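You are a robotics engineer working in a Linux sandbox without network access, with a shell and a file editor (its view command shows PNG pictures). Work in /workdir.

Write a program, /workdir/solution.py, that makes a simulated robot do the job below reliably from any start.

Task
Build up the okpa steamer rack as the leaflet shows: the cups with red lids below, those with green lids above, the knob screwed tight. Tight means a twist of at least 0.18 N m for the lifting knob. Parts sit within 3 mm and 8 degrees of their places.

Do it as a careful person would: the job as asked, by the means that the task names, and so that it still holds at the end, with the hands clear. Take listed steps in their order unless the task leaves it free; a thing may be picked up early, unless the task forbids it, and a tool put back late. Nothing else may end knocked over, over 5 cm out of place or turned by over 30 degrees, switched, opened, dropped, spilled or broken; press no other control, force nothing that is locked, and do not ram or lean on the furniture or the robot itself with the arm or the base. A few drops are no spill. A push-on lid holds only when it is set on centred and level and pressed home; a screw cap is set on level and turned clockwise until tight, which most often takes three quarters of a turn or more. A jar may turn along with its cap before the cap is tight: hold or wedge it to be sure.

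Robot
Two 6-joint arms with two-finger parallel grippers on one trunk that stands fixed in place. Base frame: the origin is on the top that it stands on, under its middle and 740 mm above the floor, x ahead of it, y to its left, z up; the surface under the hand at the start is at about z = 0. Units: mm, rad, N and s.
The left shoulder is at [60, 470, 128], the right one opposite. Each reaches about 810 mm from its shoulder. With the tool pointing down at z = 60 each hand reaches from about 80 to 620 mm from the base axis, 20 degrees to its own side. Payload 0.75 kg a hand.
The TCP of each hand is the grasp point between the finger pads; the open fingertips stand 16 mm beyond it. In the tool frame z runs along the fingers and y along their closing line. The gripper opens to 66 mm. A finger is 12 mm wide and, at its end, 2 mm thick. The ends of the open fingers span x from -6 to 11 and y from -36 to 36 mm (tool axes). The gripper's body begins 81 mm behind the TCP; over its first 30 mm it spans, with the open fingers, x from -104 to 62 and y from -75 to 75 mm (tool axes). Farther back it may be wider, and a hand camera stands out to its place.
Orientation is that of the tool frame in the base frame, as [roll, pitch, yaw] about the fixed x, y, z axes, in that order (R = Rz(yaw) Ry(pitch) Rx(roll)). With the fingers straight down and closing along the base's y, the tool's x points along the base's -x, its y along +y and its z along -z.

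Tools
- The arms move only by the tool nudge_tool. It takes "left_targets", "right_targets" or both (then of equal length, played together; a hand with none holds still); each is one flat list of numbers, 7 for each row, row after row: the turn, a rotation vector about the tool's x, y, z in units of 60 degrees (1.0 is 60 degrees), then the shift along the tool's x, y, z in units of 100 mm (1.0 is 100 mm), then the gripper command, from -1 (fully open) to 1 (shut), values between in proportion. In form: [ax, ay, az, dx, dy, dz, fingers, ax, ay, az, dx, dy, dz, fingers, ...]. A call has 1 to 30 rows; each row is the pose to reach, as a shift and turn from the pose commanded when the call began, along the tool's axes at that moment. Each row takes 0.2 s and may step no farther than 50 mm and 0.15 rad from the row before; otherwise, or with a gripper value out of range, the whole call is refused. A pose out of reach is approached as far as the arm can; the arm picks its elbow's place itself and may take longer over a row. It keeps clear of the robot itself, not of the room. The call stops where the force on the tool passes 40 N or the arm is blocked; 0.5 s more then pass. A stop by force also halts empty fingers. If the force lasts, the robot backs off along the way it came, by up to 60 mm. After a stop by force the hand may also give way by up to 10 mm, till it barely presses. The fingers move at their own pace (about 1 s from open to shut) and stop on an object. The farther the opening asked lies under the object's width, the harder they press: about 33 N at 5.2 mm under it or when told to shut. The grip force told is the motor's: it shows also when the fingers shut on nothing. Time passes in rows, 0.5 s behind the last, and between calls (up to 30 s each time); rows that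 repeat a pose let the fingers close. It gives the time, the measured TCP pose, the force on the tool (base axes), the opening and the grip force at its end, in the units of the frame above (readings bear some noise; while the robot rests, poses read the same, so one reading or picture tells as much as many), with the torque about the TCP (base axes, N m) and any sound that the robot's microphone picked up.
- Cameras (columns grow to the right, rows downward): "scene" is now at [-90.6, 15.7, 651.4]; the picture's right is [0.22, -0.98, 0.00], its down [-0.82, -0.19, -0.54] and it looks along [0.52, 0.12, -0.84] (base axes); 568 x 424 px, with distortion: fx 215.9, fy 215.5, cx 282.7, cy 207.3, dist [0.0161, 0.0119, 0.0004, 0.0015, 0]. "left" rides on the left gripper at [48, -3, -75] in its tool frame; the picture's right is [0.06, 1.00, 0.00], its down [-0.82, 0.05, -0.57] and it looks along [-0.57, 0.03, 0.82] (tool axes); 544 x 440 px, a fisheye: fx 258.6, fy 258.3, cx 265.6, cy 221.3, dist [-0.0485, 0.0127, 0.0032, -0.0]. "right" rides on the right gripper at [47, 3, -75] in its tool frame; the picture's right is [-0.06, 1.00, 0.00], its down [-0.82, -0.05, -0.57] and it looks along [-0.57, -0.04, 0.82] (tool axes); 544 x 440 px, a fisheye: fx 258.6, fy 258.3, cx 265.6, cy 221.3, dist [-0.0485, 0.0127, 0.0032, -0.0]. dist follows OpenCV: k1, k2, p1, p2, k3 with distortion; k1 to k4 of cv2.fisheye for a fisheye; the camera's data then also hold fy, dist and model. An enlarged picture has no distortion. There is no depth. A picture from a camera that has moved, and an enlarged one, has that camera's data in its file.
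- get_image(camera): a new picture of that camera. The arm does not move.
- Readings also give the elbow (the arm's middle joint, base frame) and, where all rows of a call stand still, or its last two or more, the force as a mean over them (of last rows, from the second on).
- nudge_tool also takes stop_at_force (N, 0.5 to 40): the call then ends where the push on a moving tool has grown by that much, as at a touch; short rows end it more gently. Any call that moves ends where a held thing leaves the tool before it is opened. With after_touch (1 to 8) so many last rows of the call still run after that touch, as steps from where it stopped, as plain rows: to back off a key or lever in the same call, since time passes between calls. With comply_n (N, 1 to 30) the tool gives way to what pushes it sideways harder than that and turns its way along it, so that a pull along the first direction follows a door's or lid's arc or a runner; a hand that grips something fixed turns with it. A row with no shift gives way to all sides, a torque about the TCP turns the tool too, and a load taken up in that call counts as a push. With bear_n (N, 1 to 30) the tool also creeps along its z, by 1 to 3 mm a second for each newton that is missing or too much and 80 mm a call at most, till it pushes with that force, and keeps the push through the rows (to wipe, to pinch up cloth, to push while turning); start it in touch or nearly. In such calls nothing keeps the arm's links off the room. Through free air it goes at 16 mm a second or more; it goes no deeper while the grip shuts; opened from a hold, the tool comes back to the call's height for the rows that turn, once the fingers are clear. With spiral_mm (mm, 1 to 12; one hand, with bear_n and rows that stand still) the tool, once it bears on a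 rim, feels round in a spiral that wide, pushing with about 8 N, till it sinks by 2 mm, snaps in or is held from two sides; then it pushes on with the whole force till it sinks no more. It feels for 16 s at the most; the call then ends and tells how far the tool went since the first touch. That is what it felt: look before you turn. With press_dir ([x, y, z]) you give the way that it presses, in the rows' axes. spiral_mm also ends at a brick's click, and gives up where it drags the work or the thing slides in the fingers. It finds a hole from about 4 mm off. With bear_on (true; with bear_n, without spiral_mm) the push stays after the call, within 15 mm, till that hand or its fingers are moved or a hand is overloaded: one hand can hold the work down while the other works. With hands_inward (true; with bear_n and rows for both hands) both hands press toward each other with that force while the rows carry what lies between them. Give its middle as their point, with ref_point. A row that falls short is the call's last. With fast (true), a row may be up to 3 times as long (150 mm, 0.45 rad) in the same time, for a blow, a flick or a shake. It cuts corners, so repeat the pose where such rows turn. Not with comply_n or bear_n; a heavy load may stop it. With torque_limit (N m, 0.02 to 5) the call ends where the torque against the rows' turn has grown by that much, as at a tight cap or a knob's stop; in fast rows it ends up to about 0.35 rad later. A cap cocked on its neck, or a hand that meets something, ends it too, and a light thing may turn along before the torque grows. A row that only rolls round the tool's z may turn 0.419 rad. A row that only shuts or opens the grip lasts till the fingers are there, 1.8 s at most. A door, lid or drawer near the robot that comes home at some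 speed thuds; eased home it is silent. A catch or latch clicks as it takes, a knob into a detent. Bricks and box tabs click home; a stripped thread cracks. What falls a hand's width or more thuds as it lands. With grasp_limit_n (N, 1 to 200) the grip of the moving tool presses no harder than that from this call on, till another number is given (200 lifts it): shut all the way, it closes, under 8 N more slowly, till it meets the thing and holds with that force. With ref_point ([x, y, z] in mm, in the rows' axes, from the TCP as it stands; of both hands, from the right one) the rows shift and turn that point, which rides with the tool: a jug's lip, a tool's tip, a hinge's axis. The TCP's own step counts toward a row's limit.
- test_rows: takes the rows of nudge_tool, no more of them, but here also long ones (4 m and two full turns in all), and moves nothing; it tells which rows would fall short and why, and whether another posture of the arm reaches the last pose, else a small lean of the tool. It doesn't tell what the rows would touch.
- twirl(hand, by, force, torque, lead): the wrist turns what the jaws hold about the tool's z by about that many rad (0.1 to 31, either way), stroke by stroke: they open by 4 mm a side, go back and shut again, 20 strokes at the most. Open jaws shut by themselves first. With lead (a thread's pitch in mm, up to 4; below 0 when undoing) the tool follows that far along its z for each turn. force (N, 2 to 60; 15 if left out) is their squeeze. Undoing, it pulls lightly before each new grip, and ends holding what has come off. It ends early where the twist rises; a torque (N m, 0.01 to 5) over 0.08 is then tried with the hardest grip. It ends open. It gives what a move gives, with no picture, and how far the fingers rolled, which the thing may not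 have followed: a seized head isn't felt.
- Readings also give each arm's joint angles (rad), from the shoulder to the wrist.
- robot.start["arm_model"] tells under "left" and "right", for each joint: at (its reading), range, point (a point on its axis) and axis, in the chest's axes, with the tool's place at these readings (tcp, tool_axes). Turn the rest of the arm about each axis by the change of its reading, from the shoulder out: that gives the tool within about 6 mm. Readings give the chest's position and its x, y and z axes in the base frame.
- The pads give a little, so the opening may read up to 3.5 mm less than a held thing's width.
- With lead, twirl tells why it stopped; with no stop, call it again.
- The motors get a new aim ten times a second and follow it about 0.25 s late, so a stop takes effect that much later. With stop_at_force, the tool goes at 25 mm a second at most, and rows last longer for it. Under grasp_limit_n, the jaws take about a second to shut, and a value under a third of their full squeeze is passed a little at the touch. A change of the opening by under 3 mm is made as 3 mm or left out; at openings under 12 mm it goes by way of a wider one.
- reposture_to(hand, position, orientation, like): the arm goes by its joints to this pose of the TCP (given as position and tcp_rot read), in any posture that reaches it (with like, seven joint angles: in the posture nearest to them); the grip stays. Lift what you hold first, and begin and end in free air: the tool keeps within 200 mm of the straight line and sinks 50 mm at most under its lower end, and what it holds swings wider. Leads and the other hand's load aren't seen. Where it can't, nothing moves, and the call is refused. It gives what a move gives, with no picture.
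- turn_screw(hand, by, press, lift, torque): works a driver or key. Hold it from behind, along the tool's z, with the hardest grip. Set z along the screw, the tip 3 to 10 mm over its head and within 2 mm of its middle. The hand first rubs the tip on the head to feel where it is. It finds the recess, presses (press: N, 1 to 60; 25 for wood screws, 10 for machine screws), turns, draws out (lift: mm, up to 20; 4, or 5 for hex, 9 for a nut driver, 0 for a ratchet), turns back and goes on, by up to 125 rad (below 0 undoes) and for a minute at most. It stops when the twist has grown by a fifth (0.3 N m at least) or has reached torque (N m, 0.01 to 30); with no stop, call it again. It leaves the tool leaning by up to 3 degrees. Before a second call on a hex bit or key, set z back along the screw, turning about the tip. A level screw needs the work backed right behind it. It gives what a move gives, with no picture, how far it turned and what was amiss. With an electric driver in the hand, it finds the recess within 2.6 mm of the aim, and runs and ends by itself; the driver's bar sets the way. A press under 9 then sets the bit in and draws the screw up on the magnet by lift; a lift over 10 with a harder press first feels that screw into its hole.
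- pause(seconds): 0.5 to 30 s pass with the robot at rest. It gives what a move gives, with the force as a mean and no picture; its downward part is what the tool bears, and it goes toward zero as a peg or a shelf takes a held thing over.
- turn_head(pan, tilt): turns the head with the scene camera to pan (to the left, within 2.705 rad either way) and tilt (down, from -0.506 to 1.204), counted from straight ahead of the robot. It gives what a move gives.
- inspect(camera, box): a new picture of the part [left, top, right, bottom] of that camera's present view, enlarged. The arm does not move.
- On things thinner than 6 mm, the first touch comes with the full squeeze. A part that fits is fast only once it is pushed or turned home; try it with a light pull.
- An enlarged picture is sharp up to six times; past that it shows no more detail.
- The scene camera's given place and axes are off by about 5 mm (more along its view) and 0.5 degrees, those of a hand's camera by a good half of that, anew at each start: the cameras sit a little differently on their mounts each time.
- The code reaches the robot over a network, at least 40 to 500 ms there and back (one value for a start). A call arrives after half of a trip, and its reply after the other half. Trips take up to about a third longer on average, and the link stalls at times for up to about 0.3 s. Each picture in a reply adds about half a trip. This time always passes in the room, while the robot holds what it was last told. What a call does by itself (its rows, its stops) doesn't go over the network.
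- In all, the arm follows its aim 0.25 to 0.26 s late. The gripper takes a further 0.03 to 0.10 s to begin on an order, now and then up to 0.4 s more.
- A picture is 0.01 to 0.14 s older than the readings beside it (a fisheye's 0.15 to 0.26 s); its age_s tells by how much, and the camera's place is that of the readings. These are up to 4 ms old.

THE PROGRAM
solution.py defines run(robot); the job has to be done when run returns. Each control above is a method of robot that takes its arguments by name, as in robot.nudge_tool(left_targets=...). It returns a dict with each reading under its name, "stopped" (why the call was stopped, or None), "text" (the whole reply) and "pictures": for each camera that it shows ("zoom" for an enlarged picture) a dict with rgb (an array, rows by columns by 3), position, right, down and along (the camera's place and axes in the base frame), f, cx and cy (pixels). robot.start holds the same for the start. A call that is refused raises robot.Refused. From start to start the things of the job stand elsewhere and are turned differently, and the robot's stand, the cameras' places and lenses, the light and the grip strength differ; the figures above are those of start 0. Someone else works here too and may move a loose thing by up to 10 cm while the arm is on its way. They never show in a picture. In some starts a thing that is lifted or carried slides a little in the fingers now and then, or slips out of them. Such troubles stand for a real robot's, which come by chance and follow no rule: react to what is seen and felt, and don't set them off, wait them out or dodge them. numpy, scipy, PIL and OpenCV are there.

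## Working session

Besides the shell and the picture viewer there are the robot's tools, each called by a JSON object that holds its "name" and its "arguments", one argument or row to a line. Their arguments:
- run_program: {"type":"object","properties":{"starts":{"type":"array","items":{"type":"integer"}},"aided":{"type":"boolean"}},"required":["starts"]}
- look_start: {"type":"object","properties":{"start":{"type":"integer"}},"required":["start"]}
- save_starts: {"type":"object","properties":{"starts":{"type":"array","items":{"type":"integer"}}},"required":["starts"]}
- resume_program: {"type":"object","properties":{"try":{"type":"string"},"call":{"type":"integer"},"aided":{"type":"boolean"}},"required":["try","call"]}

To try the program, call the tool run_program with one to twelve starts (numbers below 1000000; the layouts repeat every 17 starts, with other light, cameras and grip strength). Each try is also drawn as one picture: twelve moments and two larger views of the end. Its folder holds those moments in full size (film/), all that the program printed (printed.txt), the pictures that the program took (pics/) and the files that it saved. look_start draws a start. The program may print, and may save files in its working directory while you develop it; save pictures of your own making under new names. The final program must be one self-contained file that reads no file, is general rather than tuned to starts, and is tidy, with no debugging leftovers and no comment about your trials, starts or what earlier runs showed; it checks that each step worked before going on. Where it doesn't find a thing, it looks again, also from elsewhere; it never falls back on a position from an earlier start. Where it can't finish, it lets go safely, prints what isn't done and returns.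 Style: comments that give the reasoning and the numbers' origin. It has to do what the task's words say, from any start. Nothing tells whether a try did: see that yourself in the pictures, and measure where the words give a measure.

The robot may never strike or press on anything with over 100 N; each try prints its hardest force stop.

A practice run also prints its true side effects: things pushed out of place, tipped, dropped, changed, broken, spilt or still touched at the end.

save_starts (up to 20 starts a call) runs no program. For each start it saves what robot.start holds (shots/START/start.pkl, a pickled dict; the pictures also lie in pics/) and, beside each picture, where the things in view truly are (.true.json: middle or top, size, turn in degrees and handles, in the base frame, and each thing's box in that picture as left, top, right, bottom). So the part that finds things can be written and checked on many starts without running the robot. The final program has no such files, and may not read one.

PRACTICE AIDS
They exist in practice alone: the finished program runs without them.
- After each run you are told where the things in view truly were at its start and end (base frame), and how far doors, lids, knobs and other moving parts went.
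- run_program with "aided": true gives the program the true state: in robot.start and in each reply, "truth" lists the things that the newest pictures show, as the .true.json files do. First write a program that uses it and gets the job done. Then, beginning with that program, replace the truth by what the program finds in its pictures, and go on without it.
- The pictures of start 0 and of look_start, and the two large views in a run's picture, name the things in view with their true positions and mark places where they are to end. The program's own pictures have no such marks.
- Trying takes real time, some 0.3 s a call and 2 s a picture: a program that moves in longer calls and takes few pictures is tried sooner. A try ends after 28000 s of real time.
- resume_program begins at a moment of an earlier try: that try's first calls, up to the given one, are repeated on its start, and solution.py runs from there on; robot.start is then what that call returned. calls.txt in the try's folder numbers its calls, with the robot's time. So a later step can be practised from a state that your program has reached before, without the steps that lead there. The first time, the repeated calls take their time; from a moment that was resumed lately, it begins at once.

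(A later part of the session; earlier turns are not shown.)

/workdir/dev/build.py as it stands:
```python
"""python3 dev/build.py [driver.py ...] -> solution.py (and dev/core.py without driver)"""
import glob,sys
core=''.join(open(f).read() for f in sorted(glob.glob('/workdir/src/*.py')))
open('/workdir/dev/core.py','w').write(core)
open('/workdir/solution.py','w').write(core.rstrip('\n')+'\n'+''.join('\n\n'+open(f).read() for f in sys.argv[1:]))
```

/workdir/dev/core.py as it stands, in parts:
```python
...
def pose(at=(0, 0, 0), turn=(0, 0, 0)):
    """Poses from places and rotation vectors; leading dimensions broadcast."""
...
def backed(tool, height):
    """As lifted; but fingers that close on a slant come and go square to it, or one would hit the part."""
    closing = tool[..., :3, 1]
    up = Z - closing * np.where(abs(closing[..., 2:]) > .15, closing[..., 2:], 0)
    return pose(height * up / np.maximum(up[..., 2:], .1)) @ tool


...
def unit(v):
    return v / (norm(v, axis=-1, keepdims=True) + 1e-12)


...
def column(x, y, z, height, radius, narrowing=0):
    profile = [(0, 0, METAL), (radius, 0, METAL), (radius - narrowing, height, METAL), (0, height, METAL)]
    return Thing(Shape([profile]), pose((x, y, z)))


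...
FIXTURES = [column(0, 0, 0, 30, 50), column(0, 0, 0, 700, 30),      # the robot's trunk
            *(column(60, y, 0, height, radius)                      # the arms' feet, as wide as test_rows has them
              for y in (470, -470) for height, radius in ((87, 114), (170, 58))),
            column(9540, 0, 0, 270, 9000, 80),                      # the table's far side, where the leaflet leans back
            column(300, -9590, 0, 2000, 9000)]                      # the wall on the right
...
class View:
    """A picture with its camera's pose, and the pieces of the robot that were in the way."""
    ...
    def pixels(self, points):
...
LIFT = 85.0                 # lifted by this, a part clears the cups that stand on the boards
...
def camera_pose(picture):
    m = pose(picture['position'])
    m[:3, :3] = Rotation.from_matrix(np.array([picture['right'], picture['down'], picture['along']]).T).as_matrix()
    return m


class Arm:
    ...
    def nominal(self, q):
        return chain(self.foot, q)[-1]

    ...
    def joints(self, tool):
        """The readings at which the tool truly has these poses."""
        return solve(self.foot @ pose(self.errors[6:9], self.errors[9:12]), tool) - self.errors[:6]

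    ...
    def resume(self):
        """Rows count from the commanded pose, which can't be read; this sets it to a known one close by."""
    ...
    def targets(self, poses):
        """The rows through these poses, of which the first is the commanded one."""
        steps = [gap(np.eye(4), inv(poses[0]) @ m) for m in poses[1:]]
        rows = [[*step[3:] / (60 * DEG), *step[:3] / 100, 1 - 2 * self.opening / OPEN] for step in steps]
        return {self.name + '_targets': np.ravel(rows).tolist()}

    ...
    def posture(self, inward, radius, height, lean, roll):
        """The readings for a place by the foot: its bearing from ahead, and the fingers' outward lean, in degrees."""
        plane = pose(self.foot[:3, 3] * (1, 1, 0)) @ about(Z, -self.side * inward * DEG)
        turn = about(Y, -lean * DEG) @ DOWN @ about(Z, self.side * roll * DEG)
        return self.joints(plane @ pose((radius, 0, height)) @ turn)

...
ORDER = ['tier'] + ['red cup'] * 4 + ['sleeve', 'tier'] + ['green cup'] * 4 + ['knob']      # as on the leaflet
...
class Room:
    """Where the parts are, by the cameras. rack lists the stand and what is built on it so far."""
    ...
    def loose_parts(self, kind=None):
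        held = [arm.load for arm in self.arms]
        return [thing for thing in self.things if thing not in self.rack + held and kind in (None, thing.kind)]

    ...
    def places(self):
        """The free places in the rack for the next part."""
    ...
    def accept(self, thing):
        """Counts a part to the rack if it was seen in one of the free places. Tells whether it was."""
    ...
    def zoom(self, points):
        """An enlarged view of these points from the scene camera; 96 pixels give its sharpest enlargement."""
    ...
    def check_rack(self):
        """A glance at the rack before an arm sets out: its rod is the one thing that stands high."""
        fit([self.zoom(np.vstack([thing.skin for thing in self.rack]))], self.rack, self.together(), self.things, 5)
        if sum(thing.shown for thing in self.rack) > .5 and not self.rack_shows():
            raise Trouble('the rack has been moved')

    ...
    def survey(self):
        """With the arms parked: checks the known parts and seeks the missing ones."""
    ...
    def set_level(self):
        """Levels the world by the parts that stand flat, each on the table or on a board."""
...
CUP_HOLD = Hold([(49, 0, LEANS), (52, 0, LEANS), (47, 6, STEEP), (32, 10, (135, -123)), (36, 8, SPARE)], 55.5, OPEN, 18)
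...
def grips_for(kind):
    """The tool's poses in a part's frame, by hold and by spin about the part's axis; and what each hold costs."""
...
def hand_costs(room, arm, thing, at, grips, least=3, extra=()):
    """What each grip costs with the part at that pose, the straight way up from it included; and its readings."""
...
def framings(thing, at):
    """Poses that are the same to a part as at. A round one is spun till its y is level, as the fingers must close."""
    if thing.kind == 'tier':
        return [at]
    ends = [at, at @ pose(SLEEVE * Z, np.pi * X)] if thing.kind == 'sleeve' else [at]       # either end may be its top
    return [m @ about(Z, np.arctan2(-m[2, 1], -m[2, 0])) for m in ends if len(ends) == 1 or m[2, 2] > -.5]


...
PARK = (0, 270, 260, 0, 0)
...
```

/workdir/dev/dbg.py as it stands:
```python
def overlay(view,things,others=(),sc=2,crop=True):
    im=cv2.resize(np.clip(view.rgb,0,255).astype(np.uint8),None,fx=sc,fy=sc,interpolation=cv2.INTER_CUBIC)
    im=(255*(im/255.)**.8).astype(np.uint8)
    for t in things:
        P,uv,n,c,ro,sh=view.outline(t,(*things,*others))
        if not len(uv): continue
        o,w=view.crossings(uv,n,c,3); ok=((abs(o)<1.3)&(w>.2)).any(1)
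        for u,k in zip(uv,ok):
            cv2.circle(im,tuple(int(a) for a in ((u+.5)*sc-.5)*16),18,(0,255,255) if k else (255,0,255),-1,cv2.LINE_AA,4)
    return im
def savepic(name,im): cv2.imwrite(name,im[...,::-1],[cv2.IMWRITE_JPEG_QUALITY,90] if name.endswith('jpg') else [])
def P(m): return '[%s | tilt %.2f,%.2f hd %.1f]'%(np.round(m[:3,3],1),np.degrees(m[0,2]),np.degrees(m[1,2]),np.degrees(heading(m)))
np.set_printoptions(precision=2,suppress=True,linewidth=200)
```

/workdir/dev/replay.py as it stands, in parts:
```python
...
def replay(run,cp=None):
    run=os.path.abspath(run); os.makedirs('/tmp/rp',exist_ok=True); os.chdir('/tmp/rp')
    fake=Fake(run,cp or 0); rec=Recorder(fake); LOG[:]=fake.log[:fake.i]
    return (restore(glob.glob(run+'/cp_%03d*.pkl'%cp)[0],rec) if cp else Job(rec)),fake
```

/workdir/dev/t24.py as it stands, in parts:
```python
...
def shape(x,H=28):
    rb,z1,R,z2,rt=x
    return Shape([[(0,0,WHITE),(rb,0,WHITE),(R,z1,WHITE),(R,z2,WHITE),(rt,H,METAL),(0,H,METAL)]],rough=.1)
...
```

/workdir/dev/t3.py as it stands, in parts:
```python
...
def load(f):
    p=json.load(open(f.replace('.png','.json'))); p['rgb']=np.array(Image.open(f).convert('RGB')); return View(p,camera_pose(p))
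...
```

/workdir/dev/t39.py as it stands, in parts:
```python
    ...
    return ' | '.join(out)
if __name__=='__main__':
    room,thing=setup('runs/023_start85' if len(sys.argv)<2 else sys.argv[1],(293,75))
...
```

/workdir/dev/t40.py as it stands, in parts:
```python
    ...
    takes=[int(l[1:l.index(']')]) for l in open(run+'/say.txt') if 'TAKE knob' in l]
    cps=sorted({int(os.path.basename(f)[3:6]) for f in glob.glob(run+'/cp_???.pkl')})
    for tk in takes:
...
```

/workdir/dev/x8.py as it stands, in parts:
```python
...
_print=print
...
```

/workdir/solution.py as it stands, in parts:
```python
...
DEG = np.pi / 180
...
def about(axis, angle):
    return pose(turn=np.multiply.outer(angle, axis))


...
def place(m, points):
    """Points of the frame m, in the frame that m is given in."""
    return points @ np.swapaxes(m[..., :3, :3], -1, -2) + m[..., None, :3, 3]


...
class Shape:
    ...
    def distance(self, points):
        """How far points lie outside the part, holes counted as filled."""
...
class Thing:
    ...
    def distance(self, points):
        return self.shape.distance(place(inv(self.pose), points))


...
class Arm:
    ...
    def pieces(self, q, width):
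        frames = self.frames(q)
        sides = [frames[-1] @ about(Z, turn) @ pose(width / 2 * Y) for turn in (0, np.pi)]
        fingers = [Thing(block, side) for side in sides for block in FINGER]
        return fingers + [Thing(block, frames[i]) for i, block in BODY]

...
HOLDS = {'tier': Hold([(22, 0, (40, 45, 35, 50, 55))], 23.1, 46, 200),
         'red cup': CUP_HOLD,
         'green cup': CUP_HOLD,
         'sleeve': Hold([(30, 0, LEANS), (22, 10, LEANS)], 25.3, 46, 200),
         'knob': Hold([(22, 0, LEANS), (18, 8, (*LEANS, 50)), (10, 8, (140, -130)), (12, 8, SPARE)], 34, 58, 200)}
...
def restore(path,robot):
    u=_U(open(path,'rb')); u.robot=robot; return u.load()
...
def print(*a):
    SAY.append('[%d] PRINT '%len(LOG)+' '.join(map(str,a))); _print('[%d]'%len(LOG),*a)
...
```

{"name": "run_program", "arguments": {
  "starts": [115,111],
  "aided": true
}}

```text
start 115: the program ran to its end; ended at 418 s after 352 calls; force stops 0; side effects: none; picture: runs/032_start115/film.png
truly, at the start (base frame, mm): steamer stand middle [328.0, 171.0, 80.0], turned 166.0 degrees; steamer tier middle [418.0, 490.0, 24.0], turned -90.0 degrees; red okpa cup middle [152.0, 603.0, 25.0], turned 16.0 degrees; red okpa cup middle [238.0, -165.0, 35.0], turned 130.0 degrees; red okpa cup middle [275.0, 341.0, 35.0], turned -50.0 degrees; red okpa cup middle [334.0, 45.0, 25.0], turned -165.0 degrees; steamer tier middle [443.0, -248.0, 24.0], turned -59.0 degrees; green okpa cup middle [151.0, -266.0, 26.0], turned -146.0 degrees; green okpa cup middle [144.0, 312.0, 26.0], turned -174.0 degrees; green okpa cup middle [154.0, -16.0, 25.0], turned -117.0 degrees; green okpa cup middle [380.0, 328.0, 35.0], turned 93.0 degrees; spacer sleeve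 middle [490.0, 205.0, 20.0], turned -113.0 degrees; lifting knob middle [464.0, -53.0, 23.0], turned -39.0 degrees; right cup board middle [360.0, -150.0, 5.0], turned -90.0 degrees; steamer leaflet middle [640.0, 245.0, 133.0], turned -89.0 degrees; left cup board middle [360.0, 450.0, 5.0], turned -90.0 degrees
truly, at the end (base frame, mm): steamer stand middle [328.0, 171.0, 80.0], turned 166.0 degrees; steamer tier middle [328.0, 171.0, 60.0], turned 166.0 degrees; red okpa cup middle [152.0, 603.0, 25.0], turned 16.0 degrees; red okpa cup middle [277.0, 141.0, 44.0], turned -148.0 degrees; red okpa cup middle [299.0, 222.0, 44.0], turned -73.0 degrees; red okpa cup middle [379.0, 202.0, 44.0], turned 13.0 degrees; steamer tier middle [443.0, -248.0, 24.0], turned -59.0 degrees; green okpa cup middle [151.0, -266.0, 26.0], turned -146.0 degrees; green okpa cup middle [144.0, 312.0, 26.0], turned -174.0 degrees; green okpa cup middle [154.0, -16.0, 25.0], turned -117.0 degrees; green okpa cup middle [380.0, 328.0, 35.0], turned 93.0 degrees; spacer sleeve middle [490.0, 205.0, 20.0], turned -113.0 degrees; lifting knob middle [464.0, -53.0, 23.0], turned -39.0 degrees; left cup board middle [360.0, 450.0, 5.0], turned -90.0 degrees; yellow t-shirt middle [300.0, 744.0, 35.0], its own corners (two of the hem, then the upper outer ends) [[295.0, 663.0, 2.0], [277.0, 739.0, 1.0], [398.0, 761.0, 1.0], [227.0, 683.0, 3.0]], the middle of its top edge [352.0, 836.0, 2.0], 17% lying open; right cup board middle [360.0, -150.0, 5.0], turned -90.0 degrees
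[104] Looking again: the left arm stopped short: stopped in row 6 (left hand): the held thing left the tool; the commanded pose is now the measured one.
[263] Looking again: no grip takes the red cup anywhere.
[275] Looking again: no grip takes the red cup anywhere.
[286] Looking again: no grip takes the red cup anywhere.
[297] Looking again: no grip takes the red cup anywhere.
[308] Looking again: no grip takes the red cup anywhere.
[319] Looking again: no grip takes the red cup anywhere.
[330] Looking again: no grip takes the red cup anywhere.
[341] Looking again: no grip takes the red cup anywhere.
[352] Looking again: no grip takes the red cup anywhere.
[352] Not done: red cup, sleeve, tier, green cup, green cup, green cup, green cup, knob, tightening the knob.
[352] real 786 cpu 120

start 111: the program ran to its end; ended at 873 s after 575 calls; force stops 0; side effects: none; picture: runs/032_start111/film.png
truly, at the start (base frame, mm): steamer stand middle [269.0, 69.0, 80.0], turned 27.0 degrees; steamer tier middle [504.0, 416.0, 24.0], turned 2.0 degrees; red okpa cup middle [273.0, 478.0, 35.0], turned 149.0 degrees; red okpa cup middle [231.0, -259.0, 35.0], turned 129.0 degrees; red okpa cup middle [170.0, 246.0, 26.0], turned 46.0 degrees; red okpa cup middle [348.0, -65.0, 25.0], turned 179.0 degrees; steamer tier middle [419.0, -391.0, 24.0], turned 95.0 degrees; green okpa cup middle [230.0, -347.0, 35.0], turned 89.0 degrees; green okpa cup middle [81.0, 299.0, 26.0], turned -96.0 degrees; green okpa cup middle [233.0, -135.0, 35.0], turned 164.0 degrees; green okpa cup middle [329.0, 248.0, 35.0], turned -149.0 degrees; spacer sleeve middle [466.0, -19.0, 20.0], turned 60.0 degrees; lifting knob middle [498.0, -116.0, 23.0], turned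 149.0 degrees; right cup board middle [353.0, -245.0, 5.0], turned -91.0 degrees; steamer leaflet middle [641.0, 76.0, 133.0], turned -91.0 degrees; left cup board middle [363.0, 352.0, 5.0], turned -89.0 degrees
truly, at the end (base frame, mm): steamer stand middle [231.0, 104.0, 80.0], turned 27.0 degrees; steamer tier middle [231.0, 104.0, 130.0], turned -63.0 degrees; red okpa cup middle [174.0, 122.0, 44.0], turned 76.0 degrees; red okpa cup middle [212.0, 48.0, 44.0], turned -174.0 degrees; red okpa cup middle [286.0, 85.0, 44.0], turned -54.0 degrees; steamer tier middle [231.0, 104.0, 60.0], turned -153.0 degrees; green okpa cup middle [287.0, 84.0, 114.0], turned 70.0 degrees; green okpa cup middle [174.0, 123.0, 114.0], turned -90.0 degrees; green okpa cup middle [213.0, 47.0, 114.0], turned -150.0 degrees; green okpa cup middle [250.0, 159.0, 114.0], turned -164.0 degrees; lifting knob middle [231.0, 104.0, 159.0], turned 165.0 degrees; left cup board middle [363.0, 352.0, 5.0], turned -89.0 degrees; yellow t-shirt middle [300.0, 644.0, 35.0], its own corners (two of the hem, then the upper outer ends) [[295.0, 563.0, 2.0], [277.0, 639.0, 1.0], [398.0, 661.0, 1.0], [227.0, 583.0, 3.0]], the middle of its top edge [352.0, 736.0, 2.0], 17% lying open; right cup board middle [353.0, -245.0, 5.0], turned -91.0 degrees
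[29] Looking again: the stand is not to be seen.
[575] The rack is built and its knob is tight.
[575] real 1968 cpu 135
```

```bash
cd /workdir && cp /tmp/sol_029.py solution.py; grep -n "SEEN\|PRINT\|TAKE\|stand 0\.[0-6]" runs/032_start111/say.txt | cut -c1-260 | head -40; echo; grep "SEEN\|PRINT\|TAKE" runs/032_start115/say.txt | cut -c1-260 | head -14; python3 - <<'E'
import pickle
L=pickle.load(open('runs/032_start115/log.pkl','rb'))
for i,(n,k,r) in enumerate(L):
    if n=='test_rows': print(i+1,[l[:330] for l in r['text'].split('\n') if l and not l.startswith(('left_','right_','chest','head','time'))])
L=pickle.load(open('runs/032_start111/log.pkl','rb')); last=None
for i,(n,k,r) in enumerate(L):
    for x in r.get('truth') or []:
        if 'stand' in x['name'] and (last is None or max(abs(a-b) for a,b in zip(x['centre'],last))>1): last=x['centre']; print(i+1,n,r.get('time_s'),last)
E
```

```text
1:[29] PRINT Looking again: the stand is not to be seen.
2:[106] SEEN missing [] sightings [7, 7] t(509,420,23) t(431,-384,23) r(178,250,24) r(242,-253,34) r(278,481,35) r(358,-59,25 t75) g(89,301,27) g(337,252,35) g(243,-129,35) g(242,-341,35) s(239,106,79) k(512,-110,18) s(471,-12,24)
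3:[106] TAKE tier right cost 2.7 at [[ 431.4 -382.9    8.4] | tilt 0.08,-5.11 hd 5.2] lean 45 t 148 real 271 cpu 47
26:[163] TAKE red cup left cost 1.9 at [[179.  250.3  -1. ] | tilt -0.47,-0.34 hd -144.3] lean 15 t 100 real 432 cpu 54
36:[195] TAKE red cup left cost 2.4 at [[278.7 481.    9.9] | tilt -0.07,0.16 hd 114.8] lean -15 t 269 real 500 cpu 60
46:[221] TAKE red cup right cost 2.5 at [[ 243.1 -254.     8.8] | tilt -0.45,0.12 hd 165.3] lean 30 t 237 real 554 cpu 65
56:[249] TAKE red cup left cost 3.5 at [[356.6 -84.4  18.7] | tilt 3.08,55.47 hd 86.8] lean -45 t 316 real 614 cpu 69
66:[277] TAKE sleeve right cost 2.3 at [[471.7 -12.5   4.2] | tilt -0.33,0.19 hd 149.8] lean 45 t 353 real 704 cpu 75
88:[332] TAKE tier left cost 3.1 at [[509.9 420.9   8.8] | tilt 0.10,-0.10 hd 2.3] lean 45 t 395 real 880 cpu 80
108:[375] TAKE green cup left cost 1.1 at [[337.2 252.8   9.3] | tilt -0.19,-0.30 hd -122.2] lean 0 t 526 real 1019 cpu 89
118:[407] TAKE green cup left cost 1.5 at [[ 89.2 301.7   1.8] | tilt -0.21,-0.47 hd -114.4] lean 0 t 568 real 1105 cpu 98
128:[435] TAKE green cup right cost 2.4 at [[ 243.6 -129.9    9.6] | tilt 0.24,-0.15 hd -32.3] lean 30 t 475 real 1181 cpu 105
138:[463] TAKE green cup right cost 4.3 at [[ 242.5 -341.6    9.4] | tilt -0.49,0.27 hd 151.1] lean 45 t 647 real 1283 cpu 114
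148:[489] TAKE knob right cost 4.3 at [[ 512.4 -110.1    4.3] | tilt -0.07,0.08 hd 132.1] lean 45 t 688 real 1394 cpu 123
175:[575] PRINT The rack is built and its knob is tight.
176:[575] PRINT real 1968 cpu 135

[94] SEEN missing [] sightings [7, 7] t(414,482,24) t(443,-253,23) s(327,164,78) r(273,333,34) r(238,-171,34) r(148,592,26 t75) r(333,37,25 t75) g(143,304,25) g(154,-23,24 t75) g(151,-272,26 t75) g(377,320,35) k(467,-59,18) s(483,197,24)
[94] TAKE tier left cost 3.6 at [[414.3 482.3   9.4] | tilt 0.08,-0.04 hd 0.3] lean 45 t 80 real 242 cpu 46
[104] PRINT Looking again: the left arm stopped short: stopped in row 6 (left hand): the held thing left the tool; the commanded pose is now the measured one.
[120] SEEN missing [] sightings [7, 7] t(443,-253,23) s(327,164,78) r(273,333,34) r(238,-171,34) r(148,592,26 t75) r(333,37,25 t75) g(143,304,25) g(154,-23,24 t75) g(151,-272,26 t75) g(377,320,35) k(467,-59,18) s(483,197,24) t(412,482,24)
[120] TAKE tier left cost 4.1 at [[412.8 482.6   9.1] | tilt 0.03,-0.04 hd -0.1] lean 45 t 150 real 295 cpu 53
[157] TAKE red cup left cost 2.0 at [[273.3 333.7   8.9] | tilt -0.18,-0.15 hd -141.3] lean 15 t 207 real 398 cpu 57
[183] TAKE red cup right cost 3.9 at [[ 238.5 -171.7    9.1] | tilt 0.03,0.05 hd 56.0] lean 45 t 152 real 450 cpu 61
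[210] TAKE red cup right cost 10.7 at [[336.3  13.2  19. ] | tilt -7.18,54.96 hd 97.4] lean -105 t 266 real 524 cpu 82
[235] TAKE red cup left cost 3.6 at [[124.4  61.3  18.5] | tilt -39.00,39.34 hd 134.7] lean -30 t 240 real 576 cpu 84
[263] PRINT Looking again: no grip takes the red cup anywhere.
[275] SEEN missing [] sightings [7, 7] t(443,-253,23) s(327,163,79) r(148,592,26 t75) g(143,304,25) g(154,-23,24 t75) g(151,-272,26 t75) g(377,320,35) k(467,-59,18) s(483,197,24)
[275] PRINT Looking again: no grip takes the red cup anywhere.
[286] SEEN missing [] sightings [7, 7] t(443,-253,23) s(327,163,79) r(148,592,26 t75) g(143,304,25) g(154,-23,24 t75) g(151,-272,26 t75) g(377,320,35) k(467,-59,18) s(484,197,24)
[286] PRINT Looking again: no grip takes the red cup anywhere.
1 pause 1.7 [269.0, 69.0, 80.0]
69 nudge_tool 100.5 [230.0, 103.0, 80.0]
```

```bash
cd /workdir && cat > dev/t44.py <<'E'
from replay import *
import glob
job,fake=replay('/workdir/runs/032_start115',275); room=job.room
thing=room.loose_parts('red cup')[0]; arm=room.arms[0]
print(P(thing.pose),thing.middle)
for a in room.arms: print(a.name,'zeros',np.degrees(a.errors[:6]).round(1),'foot',a.errors[6:9].round(1),np.degrees(a.errors[9:12]).round(2))
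grips,hc=grips_for('red cup'); leans=[(s[0],l) for s in CUP_HOLD.seats for l in s[2]]
F=list(FIXTURES)
for name,off,r in (('as is',(0,0),114),('calib',arm.errors[6:8],114),('calib105',arm.errors[6:8],105),('calib95',arm.errors[6:8],95),('calib75',arm.errors[6:8],75)):
    FIXTURES[2]=column(60+off[0],470+off[1],0,87,r); FIXTURES[3]=column(60+off[0],470+off[1],0,170,58)
    c,q=hand_costs(room,arm,thing,framings(thing,thing.pose)[0],grips)
    print(name,[(leans[i],int(s*15),round(c[i,s],1)) for i,s in np.argwhere(np.isfinite(c))][:14])
E
python3 dev/t44.py; grep -l "start\(13\|30\|47\|64\|81\|98\)$" /dev/null; ls -d runs/*_start{13,30,47,64,81,98} 2>/dev/null; for d in $(ls -d runs/*_start{13,30,47,64,81,98} 2>/dev/null); do echo $d; grep "TAKE red" $d/say.txt | grep " 5[89][0-9]\.\| 6[01][0-9]\." | cut -c1-150; done; grep -l test_rows dev/x*.py
```

```text
[[172.8 585.6  20.3] | tilt -53.37,15.43 hd 164.2] [148.84 592.55  26.59]
left zeros [ 1.9 -0.4  0.2 -5.1  0.3 -2.7] foot [-0.9 -4.7 -1.4] [-0.18  0.15  0.  ]
right zeros [ 0.3  0.1  0.4 -0.2  1.1 -2.8] foot [ 6.9 -6.5  0.2] [-0.03 -0.17  0.  ]
as is []
calib [((32, 135), 15, np.float64(7.8)), ((36, -90), 210, np.float64(11.5)), ((36, -75), 210, np.float64(8.5))]
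calib105 [((47, 55), 30, np.float64(11.2)), ((47, 65), 30, np.float64(7.7)), ((47, 75), 30, np.float64(6.8)), ((47, 90), 15, np.float64(5.2)), ((47, 90), 30, np.float64(8.7)), ((32, 135), 0, np.float64(3.5)), ((32, 135), 15, np.float64(5.7)), ((32, -123), 180, np.float64(8.8)), ((36, 110), 15, np.float64(1.9)), ((36, -105), 195, np.float64(1.8)), ((36, -90), 195, np.float64(3.1)), ((36, -90), 210, np.float64(11.5)), ((36, -75), 210, np.float64(8.5)), ((36, -60), 210, np.float64(10.9))]
calib95 [((49, 65), 15, np.float64(10.0)), ((49, 75), 15, np.float64(5.4)), ((49, 90), 15, np.float64(3.6)), ((52, 65), 15, np.float64(9.5)), ((52, 75), 15, np.float64(5.4)), ((52, 90), 15, np.float64(3.1)), ((47, 55), 30, np.float64(8.8)), ((47, 65), 15, np.float64(6.1)), ((47, 65), 30, np.float64(7.7)), ((47, 75), 15, np.float64(3.3)), ((47, 75), 30, np.float64(6.8)), ((47, 90), 15, np.float64(1.7)), ((47, 90), 30, np.float64(8.7)), ((32, 135), 0, np.float64(3.2))]
calib75 [((49, -15), 195, np.float64(8.9)), ((49, 30), 15, np.float64(7.9)), ((49, -30), 195, np.float64(7.9)), ((49, 45), 15, np.float64(5.2)), ((49, -45), 195, np.float64(4.7)), ((49, 55), 15, np.float64(4.2)), ((49, 65), 0, np.float64(4.7)), ((49, 65), 15, np.float64(3.7)), ((49, 75), 0, np.float64(3.6)), ((49, 75), 15, np.float64(3.0)), ((49, 90), 0, np.float64(2.4)), ((49, 90), 15, np.float64(3.6)), ((52, -15), 195, np.float64(7.5)), ((52, 30), 15, np.float64(6.8))]
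runs/007_start30
runs/018_start47
runs/019_start47
runs/021_start64
runs/022_start81
runs/024_start98
runs/007_start30
runs/018_start47
runs/019_start47
runs/021_start64
[186] TAKE red cup left cost 16.1 at [[177.1 594.   20. ] | tilt -53.33,15.34 hd 164.0] lean 65 t 263 real 527 cpu 85
[288] TAKE red cup left cost 17.5 at [[176.9 593.6  20.4] | tilt -53.34,15.36 hd 163.9] lean 135 t 439 real 810 cpu 124
[323] TAKE red cup left cost 15.1 at [[176.9 593.4  20.2] | tilt -53.31,15.29 hd 164.0] lean 75 t 477 real 880 cpu 140
[356] TAKE red cup left cost 16.0 at [[176.8 593.4  20.3] | tilt -53.32,15.26 hd 164.0] lean 75 t 518 real 940 cpu 155
[387] TAKE red cup left cost 14.7 at [[176.8 593.4  20.3] | tilt -53.31,15.28 hd 164.0] lean 75 t 561 real 1007 cpu 171
[420] TAKE red cup left cost 16.5 at [[176.8 593.4  20.3] | tilt -53.31,15.26 hd 164.0] lean 75 t 602 real 1074 cpu 186
[446] TAKE red cup left cost 14.9 at [[176.9 593.5  20.2] | tilt -53.32,15.29 hd 164.0] lean 75 t 644 real 1139 cpu 198
[474] TAKE red cup left cost 16.9 at [[176.8 593.4  20.3] | tilt -53.31,15.27 hd 164.0] lean 75 t 680 real 1202 cpu 210
[507] TAKE red cup left cost 18.7 at [[176.8 593.4  20.3] | tilt -53.32,15.27 hd 164.0] lean 90 t 717 real 1269 cpu 224
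[533] TAKE red cup left cost 17.6 at [[176.8 593.4  20.3] | tilt -53.31,15.30 hd 164.0] lean 75 t 756 real 1327 cpu 233
runs/022_start81
[231] TAKE red cup left cost 17.0 at [[184.  593.8  16.7] | tilt -53.23,15.84 hd 163.4] lean 65 t 294 real 571 cpu 66
runs/024_start98
[191] TAKE red cup left cost 16.4 at [[181.8 597.8  13.1] | tilt -53.21,16.77 hd 162.5] lean 55 t 273 real 629 cpu 64
dev/x11.py
dev/x7.pygrep: runs/007_start30/say.txt: No such file or directory
grep: runs/019_start47/say.txt: No such file or directory
```

```bash
cd /workdir && ls runs/032_start115/*.jpg | head -50 | tr '\n' ' '; python3 - <<'E'
import cv2,glob
f=sorted(glob.glob('runs/032_start115/plan_*.jpg'))[2]; im=cv2.imread(f); print(f,im.shape); cv2.imwrite('/tmp/m.png',cv2.resize(im[180:560,0:500],None,fx=2,fy=2))
E
```

```text
runs/032_start115/look_098.jpg runs/032_start115/look_101.jpg runs/032_start115/look_124.jpg runs/032_start115/look_127.jpg runs/032_start115/look_132.jpg runs/032_start115/look_136.jpg runs/032_start115/look_140.jpg runs/032_start115/look_157.jpg runs/032_start115/look_161.jpg runs/032_start115/look_164.jpg runs/032_start115/look_169.jpg runs/032_start115/look_173.jpg runs/032_start115/look_176.jpg runs/032_start115/look_179.jpg runs/032_start115/look_183.jpg runs/032_start115/look_188.jpg runs/032_start115/look_191.jpg runs/032_start115/look_196.jpg runs/032_start115/look_200.jpg runs/032_start115/look_203.jpg runs/032_start115/look_206.jpg runs/032_start115/look_210.jpg runs/032_start115/look_215.jpg runs/032_start115/look_218.jpg runs/032_start115/look_226.jpg runs/032_start115/look_230.jpg runs/032_start115/look_235.jpg runs/032_start115/look_240.jpg runs/032_start115/look_243.jpg runs/032_start115/look_248.jpg runs/032_start115/look_253.jpg runs/032_start115/look_256.jpg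 runs/032_start115/look_259.jpg runs/032_start115/look_263.jpg runs/032_start115/plan_094.jpg runs/032_start115/plan_120.jpg runs/032_start115/plan_275.jpg runs/032_start115/plan_286.jpg runs/032_start115/plan_297.jpg runs/032_start115/plan_308.jpg runs/032_start115/plan_319.jpg runs/032_start115/plan_330.jpg runs/032_start115/plan_341.jpg runs/032_start115/plan_352.jpg runs/032_start115/plan_275.jpg (560, 1120, 3)
```

View /tmp/m.png

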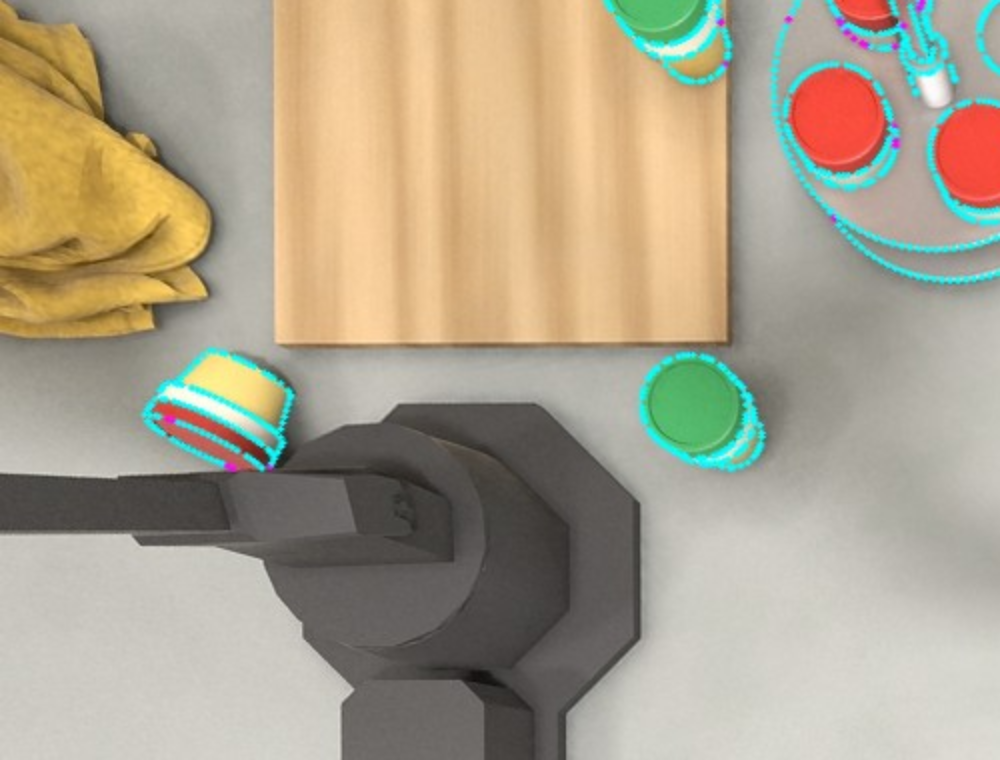

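```bash
cd /workdir && cat dev/x11.py | head -40; cat > dev/x14.py <<'E'
RESUME=glob.glob('/workdir/runs/032_start115/cp_275.pkl')[0] if (glob:=__import__('glob')) else None
def work(job):
    room=job.room; thing=room.loose_parts('red cup')[0]; arm=room.arms[0]
    grips,hc=grips_for('red cup'); leans=[(s[0],l) for s in CUP_HOLD.seats for l in s[2]]
    start=framings(thing,thing.pose)[0]
    cs={}
    for r in (114,110,105,100,95,85):
        off=arm.errors[6:8]
        FIXTURES[2]=column(60+off[0],470+off[1],0,87,r); FIXTURES[3]=column(60+off[0],470+off[1],0,170,58)
        cs[r]=hand_costs(room,arm,thing,start,grips)[0]
    if arm.command is None: arm.resume()
    def ok(tool,m):
        inward=(arm.foot-tool)[:3,3]*(1,1,0); tool=pose(m*unit(inward))@tool
        down=arm.joints(np.array([backed(tool,h) for h in (LIFT,LIFT/2,-3)]))
        path=np.vstack([np.linspace(arm.command,down[0],12),down[1:]])
        t=job.robot.test_rows(**arm.targets(arm.nominal(path)))['text']
        return 'fall short' not in t,t
    n=0
    for i,s in np.argwhere(np.isfinite(cs[85])):
        big=max(r for r in cs if np.isfinite(cs[r][i,s])); best=None
        for m in (0,3,6,10):
            o,t=ok(start@grips[i,s],m)
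            if not o: break
            best=m
        if best is None and n<2: n+=1; _print(t[:700])
        _print(leans[i],s*15,'r',big,'margin',best)
_Job.work=work; _Job.leave=lambda job:None
E
ls runs/032_start115/cp_27*; python3 dev/build.py dev/dbg.py dev/rec.py dev/x8.py dev/x14.py
```

```text
# maps where the controller stops the hand by the arm's own foot
def run(robot):
    rec=Recorder(robot); job=Job(rec); room=job.room; arm=room.arms[0]
    arm.follow(arm.arc(arm.posture(*PARK))); T=[]
    def probe(m,tag,opening=66):
        q=solve(arm.foot,np.array([lifted(m,h) for h in (140,105,70,35,0)]))
        if not ((q>JOINT_RANGE[0]+.1)&(q<JOINT_RANGE[1]-.1)).all(): return False
        path=np.vstack([np.linspace(arm.command,q[0],9)[1:],q[1:]])
        rows=[]
        for p in arm.nominal(path):
            s=gap(np.eye(4),inv(arm.nominal(arm.command))@p); rows+=[*s[3:]/(60*DEG),*s[:3]/100,1-opening/33]
        try: t=robot.test_rows(left_targets=rows)['text']
        except robot.Refused as e: t='REF '+str(e)
        T.append((tag,m,opening,q,t)); return True
    t0=time.time()
    cup=pose((152,603,25))@about(Z,164*DEG)@about(Y,75*DEG)@pose(-25.75*Z)
    for lean in (45,55,65,75,90,105):
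        for spin in (-30,-15,0,15,30):
            probe(cup@about(Z,(180+spin)*DEG)@pose(47*Z)@about(Y,-lean*DEG)@DOWN,('cup',lean,spin))
            probe(cup@about(Z,spin*DEG)@pose(47*Z)@about(Y,-lean*DEG)@DOWN,('cup0',lean,spin))
    rng=np.random.default_rng(int(abs(robot.start['left_position'][1])*10)); n=0
    while n<400 and time.time()-t0<900:
        r=rng.uniform(90,200); a=rng.uniform(-1.7,1.4); d=rng.uniform(0,2*np.pi)
        m=pose((60+r*np.cos(a),470+r*np.sin(a),20))@about(Z,d)@about(Y,-rng.choice([0,0,15,30,45,55])*DEG)@DOWN@about(Z,rng.choice([0,np.pi]))
        n+=probe(m,'r',rng.choice([66,66,66,30]))
    pickle.dump(T,open('T.pkl','wb')); print(len(T),time.time()-t0)
runs/032_start115/cp_275.pkl
runs/032_start115/cp_275o.pkl
```

{"name": "resume_program", "arguments": {
  "try": "032_start115",
  "call": 275
}}

```text
start 115: the program ran to its end; ended at 369 s after 79 calls; force stops 0; side effects: none; picture: runs/033_start115/film.png
truly, at the start (base frame, mm): steamer stand middle [328.0, 171.0, 80.0], turned 166.0 degrees; steamer tier middle [418.0, 490.0, 24.0], turned -90.0 degrees; red okpa cup middle [152.0, 603.0, 25.0], turned 16.0 degrees; red okpa cup middle [238.0, -165.0, 35.0], turned 130.0 degrees; red okpa cup middle [275.0, 341.0, 35.0], turned -50.0 degrees; red okpa cup middle [334.0, 45.0, 25.0], turned -165.0 degrees; steamer tier middle [443.0, -248.0, 24.0], turned -59.0 degrees; green okpa cup middle [151.0, -266.0, 26.0], turned -146.0 degrees; green okpa cup middle [144.0, 312.0, 26.0], turned -174.0 degrees; green okpa cup middle [154.0, -16.0, 25.0], turned -117.0 degrees; green okpa cup middle [380.0, 328.0, 35.0], turned 93.0 degrees; spacer sleeve middle [490.0, 205.0, 20.0], turned -113.0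 degrees; lifting knob middle [464.0, -53.0, 23.0], turned -39.0 degrees; right cup board middle [360.0, -150.0, 5.0], turned -90.0 degrees; steamer leaflet middle [640.0, 245.0, 133.0], turned -89.0 degrees; left cup board middle [360.0, 450.0, 5.0], turned -90.0 degrees
truly, at the end (base frame, mm): steamer stand middle [328.0, 171.0, 80.0], turned 166.0 degrees; steamer tier middle [328.0, 171.0, 60.0], turned 166.0 degrees; red okpa cup middle [152.0, 603.0, 25.0], turned 16.0 degrees; red okpa cup middle [277.0, 141.0, 44.0], turned -148.0 degrees; red okpa cup middle [299.0, 222.0, 44.0], turned -73.0 degrees; red okpa cup middle [379.0, 202.0, 44.0], turned 13.0 degrees; steamer tier middle [443.0, -248.0, 24.0], turned -59.0 degrees; green okpa cup middle [151.0, -266.0, 26.0], turned -146.0 degrees; green okpa cup middle [144.0, 312.0, 26.0], turned -174.0 degrees; green okpa cup middle [154.0, -16.0, 25.0], turned -117.0 degrees; green okpa cup middle [380.0, 328.0, 35.0], turned 93.0 degrees; spacer sleeve middle [490.0, 205.0, 20.0], turned -113.0 degrees; lifting knob middle [464.0, -53.0, 23.0], turned -39.0 degrees; left cup board middle [360.0, 450.0, 5.0], turned -90.0 degrees; yellow t-shirt middle [300.0, 744.0, 35.0], its own corners (two of the hem, then the upper outer ends) [[295.0, 663.0, 2.0], [277.0, 739.0, 1.0], [398.0, 761.0, 1.0], [227.0, 683.0, 3.0]], the middle of its top edge [352.0, 836.0, 2.0], 17% lying open; right cup board middle [360.0, -150.0, 5.0], turned -90.0 degrees
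left hand would fall short: row 13 (row 13: the arm would meet the robot's body; short by 38.0 mm and 0.017 rad; no clear posture reaches the last pose from here)
(49, 45) 15 r 85 margin None
left hand would fall short: row 13 (row 13: the arm would meet the robot's body; short by 39.0 mm and 0.017 rad; no clear posture reaches the last pose from here)
(49, -45) 195 r 85 margin None
(49, 55) 15 r 85 margin None
(49, 65) 0 r 85 margin None
(49, 65) 15 r 95 margin None
(49, 75) 0 r 85 margin None
(49, 75) 15 r 95 margin None
(49, 90) 0 r 85 margin None
(49, 90) 15 r 100 margin None
(52, 45) 15 r 85 margin None
(52, -45) 195 r 85 margin None
(52, 55) 15 r 85 margin None
(52, 65) 0 r 85 margin None
(52, 65) 15 r 95 margin None
(52, 75) 0 r 85 margin None
(52, 75) 15 r 95 margin None
(52, 90) 0 r 85 margin None
(52, 90) 15 r 100 margin None
(47, 55) 0 r 85 margin None
(47, 55) 15 r 85 margin None
(47, 55) 30 r 105 margin 0
(47, 65) 0 r 85 margin None
(47, 65) 15 r 95 margin None
(47, 65) 30 r 110 margin 3
(47, 75) 0 r 85 margin None
(47, 75) 15 r 95 margin None
(47, 75) 30 r 110 margin 6
(47, 90) 0 r 85 margin None
(47, 90) 15 r 105 margin 0
(47, 90) 30 r 110 margin 10
(32, 135) 0 r 110 margin 6
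(32, 135) 15 r 114 margin 10
(32, -123) 180 r 105 margin 3
(36, 110) 0 r 95 margin None
(36, 110) 15 r 110 margin 10
(36, -105) 180 r 95 margin None
(36, -105) 195 r 110 margin 10
(36, -90) 180 r 85 margin None
(36, -90) 195 r 110 margin 3
(36, -90) 210 r 114 margin 10
(36, -75) 180 r 85 margin None
(36, -75) 195 r 100 margin None
(36, -75) 210 r 114 margin 6
(36, -60) 180 r 85 margin None
(36, -60) 195 r 95 margin None
(36, -60) 210 r 110 margin 0
[79] Not done: red cup, sleeve, tier, green cup, green cup, green cup, green cup, knob, tightening the knob.
[79] real 522 cpu 1
```

```bash
cd /workdir && cp /tmp/sol_029.py solution.py; cat > dev/t45.py <<'E'
"""grips for the cup by the left foot, under all logged calibrations, with the robot's own check as a model"""
from replay import *
import glob
errs=[]
for run in sorted(glob.glob('/workdir/runs/0[123]*_start*')):
    cps=sorted(glob.glob(run+'/cp_???.pkl'))
    if not cps: continue
    try: j=restore(cps[0],None)
    except Exception as e: continue
    for a in j.room.arms:
        if len(a.sightings)>=5 and len(a.errors)==18: errs.append((os.path.basename(run),a.name,a.errors.copy()))
errs=list({(r.split('start')[1],n):(r,n,e) for r,n,e in errs}.values())
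E_=np.array([e for _,_,e in errs]); print(len(errs),'zeros sd',np.degrees(E_[:,:6]).std(0).round(1),'mean',np.degrees(E_[:,:6]).mean(0).round(1),'foot sd',E_[:,6:9].std(0).round(1))
pickle.dump(errs,open('/tmp/errs.pkl','wb'))
job,fake=replay('/workdir/runs/032_start115',275); room=job.room
thing=room.loose_parts('red cup')[0]; arm=room.arms[0]; room.things=[thing]+room.rack
true=pose((152,603,26))@about(Z,196*DEG)@about(Y,75*DEG)@pose(-25.75*Z)
print(P(true),P(thing.pose))
robots=[column(60,470,0,87,114),column(60,470,0,170,58)]
def avail(err,seats,r=104):
    arm.errors=err.copy(); off=err[6:8]
    FIXTURES[2]=column(60+off[0],470+off[1],0,87,r); FIXTURES[3]=column(60+off[0],470+off[1],0,170,58)
    HOLDS['red cup']=CUP_HOLD._replace(seats=seats); grips,hc=grips_for('red cup'); leans=[(s[0],l) for s in seats for l in s[2]]
    start=framings(thing,pose((*off,0))@true)[0]
    c,q=hand_costs(room,arm,thing,start,grips); out=[]
    for i,s in np.argwhere(np.isfinite(c)):
        qq=arm.joints(np.array([backed(start@grips[i,s],h) for h in (LIFT,LIFT/2,-3)])); arm.errors=0*err
        out.append((round(min(robots[0].distance(place(p.pose,p.shape.skin)).min() for p in arm.pieces(qq,66)),1),leans[i],int(s*15))); arm.errors=err.copy()
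    return sorted(out,reverse=True)
if __name__=='__main__':
    e0=arm.errors.copy(); print(avail(e0,CUP_HOLD.seats))
    a=np.array([[ (avail(e,s) or [(-99,)])[0][0] for s in (CUP_HOLD.seats[:3],CUP_HOLD.seats,[(12,4,(90,105,120,-90,-105,-120))])] for _,_,e in errs])
    print(np.percentile(a,[0,5,10,25,50,75],axis=0))
E
python3 dev/t45.py
```

```text
90 zeros sd [0.8 0.3 0.3 2.7 1.1 2.4] mean [ 0.  -0.2  0.2  0.2  0.2 -1.1] foot sd [7.1 4.8 1.5]
[[175.9 609.9  19.3] | tilt -53.20,-15.25 hd -164.0] [[172.8 585.6  20.3] | tilt -53.37,15.43 hd 164.2]
[(np.float64(24.4), (32, 135), 15), (np.float64(23.8), (32, -123), 180), (np.float64(15.7), (36, 110), 15), (np.float64(14.8), (36, -105), 195), (np.float64(14.2), (36, 110), 0), (np.float64(9.7), (36, -90), 210), (np.float64(9.6), (36, -105), 180), (np.float64(4.8), (36, -105), 165), (np.float64(3.6), (36, -90), 195), (np.float64(0.4), (47, 90), 30), (np.float64(0.3), (36, -75), 210), (np.float64(-2.0), (47, 90), 15), (np.float64(-4.4), (36, -90), 180), (np.float64(-6.5), (36, -75), 195), (np.float64(-7.3), (47, 75), 30), (np.float64(-11.7), (36, -60), 210), (np.float64(-14.4), (47, 65), 30)]
[[-2.6  15.2  20.2 ]
 [ 0.79 16.87 23.84]
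 [ 1.68 18.1  25.09]
 [ 5.4  19.92 28.8 ]
 [ 9.7  21.65 31.85]
 [11.7  23.77 34.08]]
```

```bash
cd /workdir && sed -i 's/about(Z,196\*DEG)/about(Z,164*DEG)/' dev/t45.py && python3 dev/t45.py | sed 's/np.float64//g'
```

```text
90 zeros sd [0.8 0.3 0.3 2.7 1.1 2.4] mean [ 0.  -0.2  0.2  0.2  0.2 -1.1] foot sd [7.1 4.8 1.5]
[[175.9 596.1  19.3] | tilt -53.20,15.25 hd 164.0] [[172.8 585.6  20.3] | tilt -53.37,15.43 hd 164.2]
[((26.7), (32, 135), 15), ((18.1), (36, 110), 15), ((17.8), (32, 135), 0), ((15.9), (36, -105), 195), ((14.3), (36, -90), 210), ((11.8), (32, -123), 180), ((11.6), (47, 90), 30), ((8.5), (36, -90), 195), ((8.4), (36, -75), 210), ((5.9), (47, 90), 15), ((5.7), (47, 75), 30), ((3.3), (49, 90), 15), ((2.9), (52, 90), 15), ((2.1), (36, -60), 210), ((1.6), (47, 65), 30), ((-0.1), (36, -75), 195), ((-0.9), (47, 75), 15), ((-2.1), (47, 55), 30)]
[[ 1.6   5.2  -0.6 ]
 [ 3.6   8.73  0.55]
 [ 5.39 10.5   2.7 ]
 [ 7.43 12.12  6.5 ]
 [ 9.2  14.7  10.25]
 [11.78 16.95 12.7 ]]
```

```bash
cd /workdir && cat > dev/pics.py <<'E'
"""a robot that answers inspect() with the nearest saved picture of a clean run"""
import sys,glob,json,os,pickle
sys.path.insert(0,'/workdir/dev')
exec(open('/workdir/dev/core.py').read()); exec(open('/workdir/dev/dbg.py').read())
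def load(f):
    d=json.load(open(f[:-4]+'.json')); d['rgb']=cv2.imread(f)[...,::-1].copy(); return d
class Pics:
    class Refused(Exception): pass
    def __init__(s,run,start):
        s.run=run; s.start=pickle.load(open('/workdir/shots/%d/start.pkl'%start,'rb'))
        s.files={int(os.path.basename(f).split('_')[0]):f for f in glob.glob(run+'/pics/*_zoom.png')}
    def window(s,a,b): s.pool=[load(f) for n,f in sorted(s.files.items()) if a<=n<=b]
    def inspect(s,camera,box):
        sc=s.start['pictures']['scene']; v=View(sc,camera_pose(sc)); best=None
        for p in s.pool:
            m=camera_pose(p); h,w=p['rgb'].shape[:2]
            rays=np.array([[(u-p['cx'])/p['f'],(vv-p['cy'])/p['f'],1] for u in(0,w) for vv in(0,h)])*500
            uv=v.pixels(place(m,rays)); b=np.r_[uv.min(0),uv.max(0)]
            d=np.maximum(b[:2]-box[:2],0).sum()*3+np.maximum(box[2:]-b[2:],0).sum()*3+abs(b-box).sum()*.3
            if best is None or d<best[0]: best=d,p
        return {'pictures':{'zoom':best[1]}}
def show(room): return ' '.join('%s(%d,%d,%d %.2f/%.2f)'%(t.kind[0],*t.middle,t.support,t.shown) for t in room.things)
E
cat > dev/t46.py <<'E'
from pics import *
import copy
def setup():
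    rb=Pics('/workdir/runs/029_start110',110); room=Room(rb)
    for a in room.arms: a.q=a.posture(*PARK)
    rb.window(9,28); room.survey(); room.set_level(); print(show(room))
    st=room.rack[0]; st.pose=pose((2,3,0))@st.pose
    for kind in ORDER[:6]:
        t=room.loose_parts(kind)[0]; t.pose=room.places()[0]; t.support=1; assert room.accept(t)
    tier=room.loose_parts('tier')[0]; tier.pose=room.places()[0]
    return rb,room,tier
if __name__=='__main__':
    rb,room,tier=setup()
    ims=[]
    for w in ((424,434),(437,446),(449,458),(462,471)):
        rb.window(*w)
        try:
            room.survey(); print(show(room)); 
            if tier in room.things: print('off',P(inv(room.places()[0])@tier.pose),room.accept(tier))
            room.check_rack()
        except Trouble as e: print('T',e,show(room))
        v=room.zoom(np.vstack([t.skin for t in room.rack])); ims.append(overlay(v,room.rack+[tier]*(tier in room.things),room.things,1))
    h=max(i.shape[0] for i in ims); savepic('/tmp/m.png',np.hstack([np.pad(i,((0,h-i.shape[0]),(0,0),(0,0))) for i in ims[:3]]))
E
python3 dev/build.py; python3 dev/t46.py; ls runs/029_start110/pics | grep png | sed -n 4,45p | tr '\n' ' '
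```

```text
t(410,-310,21 0.96/0.94) t(504,431,28 0.98/0.95) s(338,132,79 0.90/1.00) r(479,-112,35 1.00/1.00) r(96,266,30 1.00/1.00) r(238,-208,34 0.99/1.00) r(249,540,41 0.99/1.00) g(237,-295,34 0.98/1.00) g(232,437,40 0.99/1.00) g(496,56,27 1.00/1.00) g(164,-62,28 0.98/1.00) k(475,-15,18 0.98/1.00) s(486,190,24 0.95/1.00)
t(340,136,60 0.93/0.16) t(338,134,132 0.94/0.99) s(339,136,80 0.86/0.28) r(391,106,44 0.87/0.35) r(369,187,44 0.85/0.34) r(288,166,43 0.96/0.59) r(310,85,43 0.92/0.59) g(237,-296,33 0.99/1.00) g(232,437,40 0.99/1.00) g(497,57,27 1.00/0.83) g(164,-63,27 0.98/1.00) k(475,-15,18 1.00/1.00) s(339,136,95 0.00/0.00)
off [[ 1.  -1.5  2.4] | tilt 0.62,0.28 hd -0.6] True
t(339,135,61 0.90/0.16) t(339,135,131 0.94/0.94) s(339,135,80 0.95/0.28) r(390,106,44 0.88/0.34) r(369,187,45 0.88/0.35) r(288,165,44 0.98/0.44) r(310,85,44 0.95/0.60) g(237,-296,33 0.99/1.00) g(232,437,40 0.99/1.00) g(497,57,26 1.00/0.85) g(164,-63,27 0.98/1.00) k(475,-15,18 1.00/1.00) s(339,135,96 0.00/0.00)
off [[-41.6 -41.6  26.9] | tilt 0.00,-0.00 hd 0.0] False
t(339,135,61 0.91/0.16) t(339,135,131 0.95/0.94) s(339,135,80 0.96/0.27) r(390,106,44 0.87/0.34) r(369,187,45 0.86/0.34) r(287,165,44 0.98/0.45) r(310,85,44 0.95/0.60) g(237,-296,33 0.98/1.00) g(232,436,41 0.99/1.00) g(497,57,26 1.00/0.85) g(165,-63,26 0.99/1.00) k(475,-15,18 1.00/1.00) s(339,135,96 0.00/0.00)
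off [[-41.6 -41.6  26.9] | tilt -0.00,0.00 hd 0.0] False
t(339,135,60 0.92/0.16) t(339,135,130 0.93/0.94) s(339,135,80 0.95/0.28) r(390,106,44 0.91/0.34) r(369,187,45 0.83/0.35) r(288,165,44 0.98/0.45) r(310,85,44 0.96/0.60) g(237,-296,33 0.99/1.00) g(232,437,40 0.99/1.00) g(497,57,26 1.00/0.85) g(165,-63,26 1.00/1.00) k(475,-15,17 1.00/1.00) s(339,135,95 0.00/0.00)
off [[-41.6 -41.6  26.9] | tilt 0.00,-0.00 hd -0.0] False
009_zoom.png 010_zoom.png 011_zoom.png 012_zoom.png 013_zoom.png 014_zoom.png 015_zoom.png 016_zoom.png 017_zoom.png 019_zoom.png 020_zoom.png 021_zoom.png 022_zoom.png 024_zoom.png 025_zoom.png 026_zoom.png 027_zoom.png 029_zoom.png 030_zoom.png 031_zoom.png 033_zoom.png 034_zoom.png 036_zoom.png 037_zoom.png 038_zoom.png 039_zoom.png 040_zoom.png 041_zoom.png 042_zoom.png 043_zoom.png 044_zoom.png 046_zoom.png 049_left.png 051_left.png 055_left.png 057_left.png 060_left.png 061_zoom.png 064_left.png 065_zoom.png 067_left.png 068_zoom.png 
```

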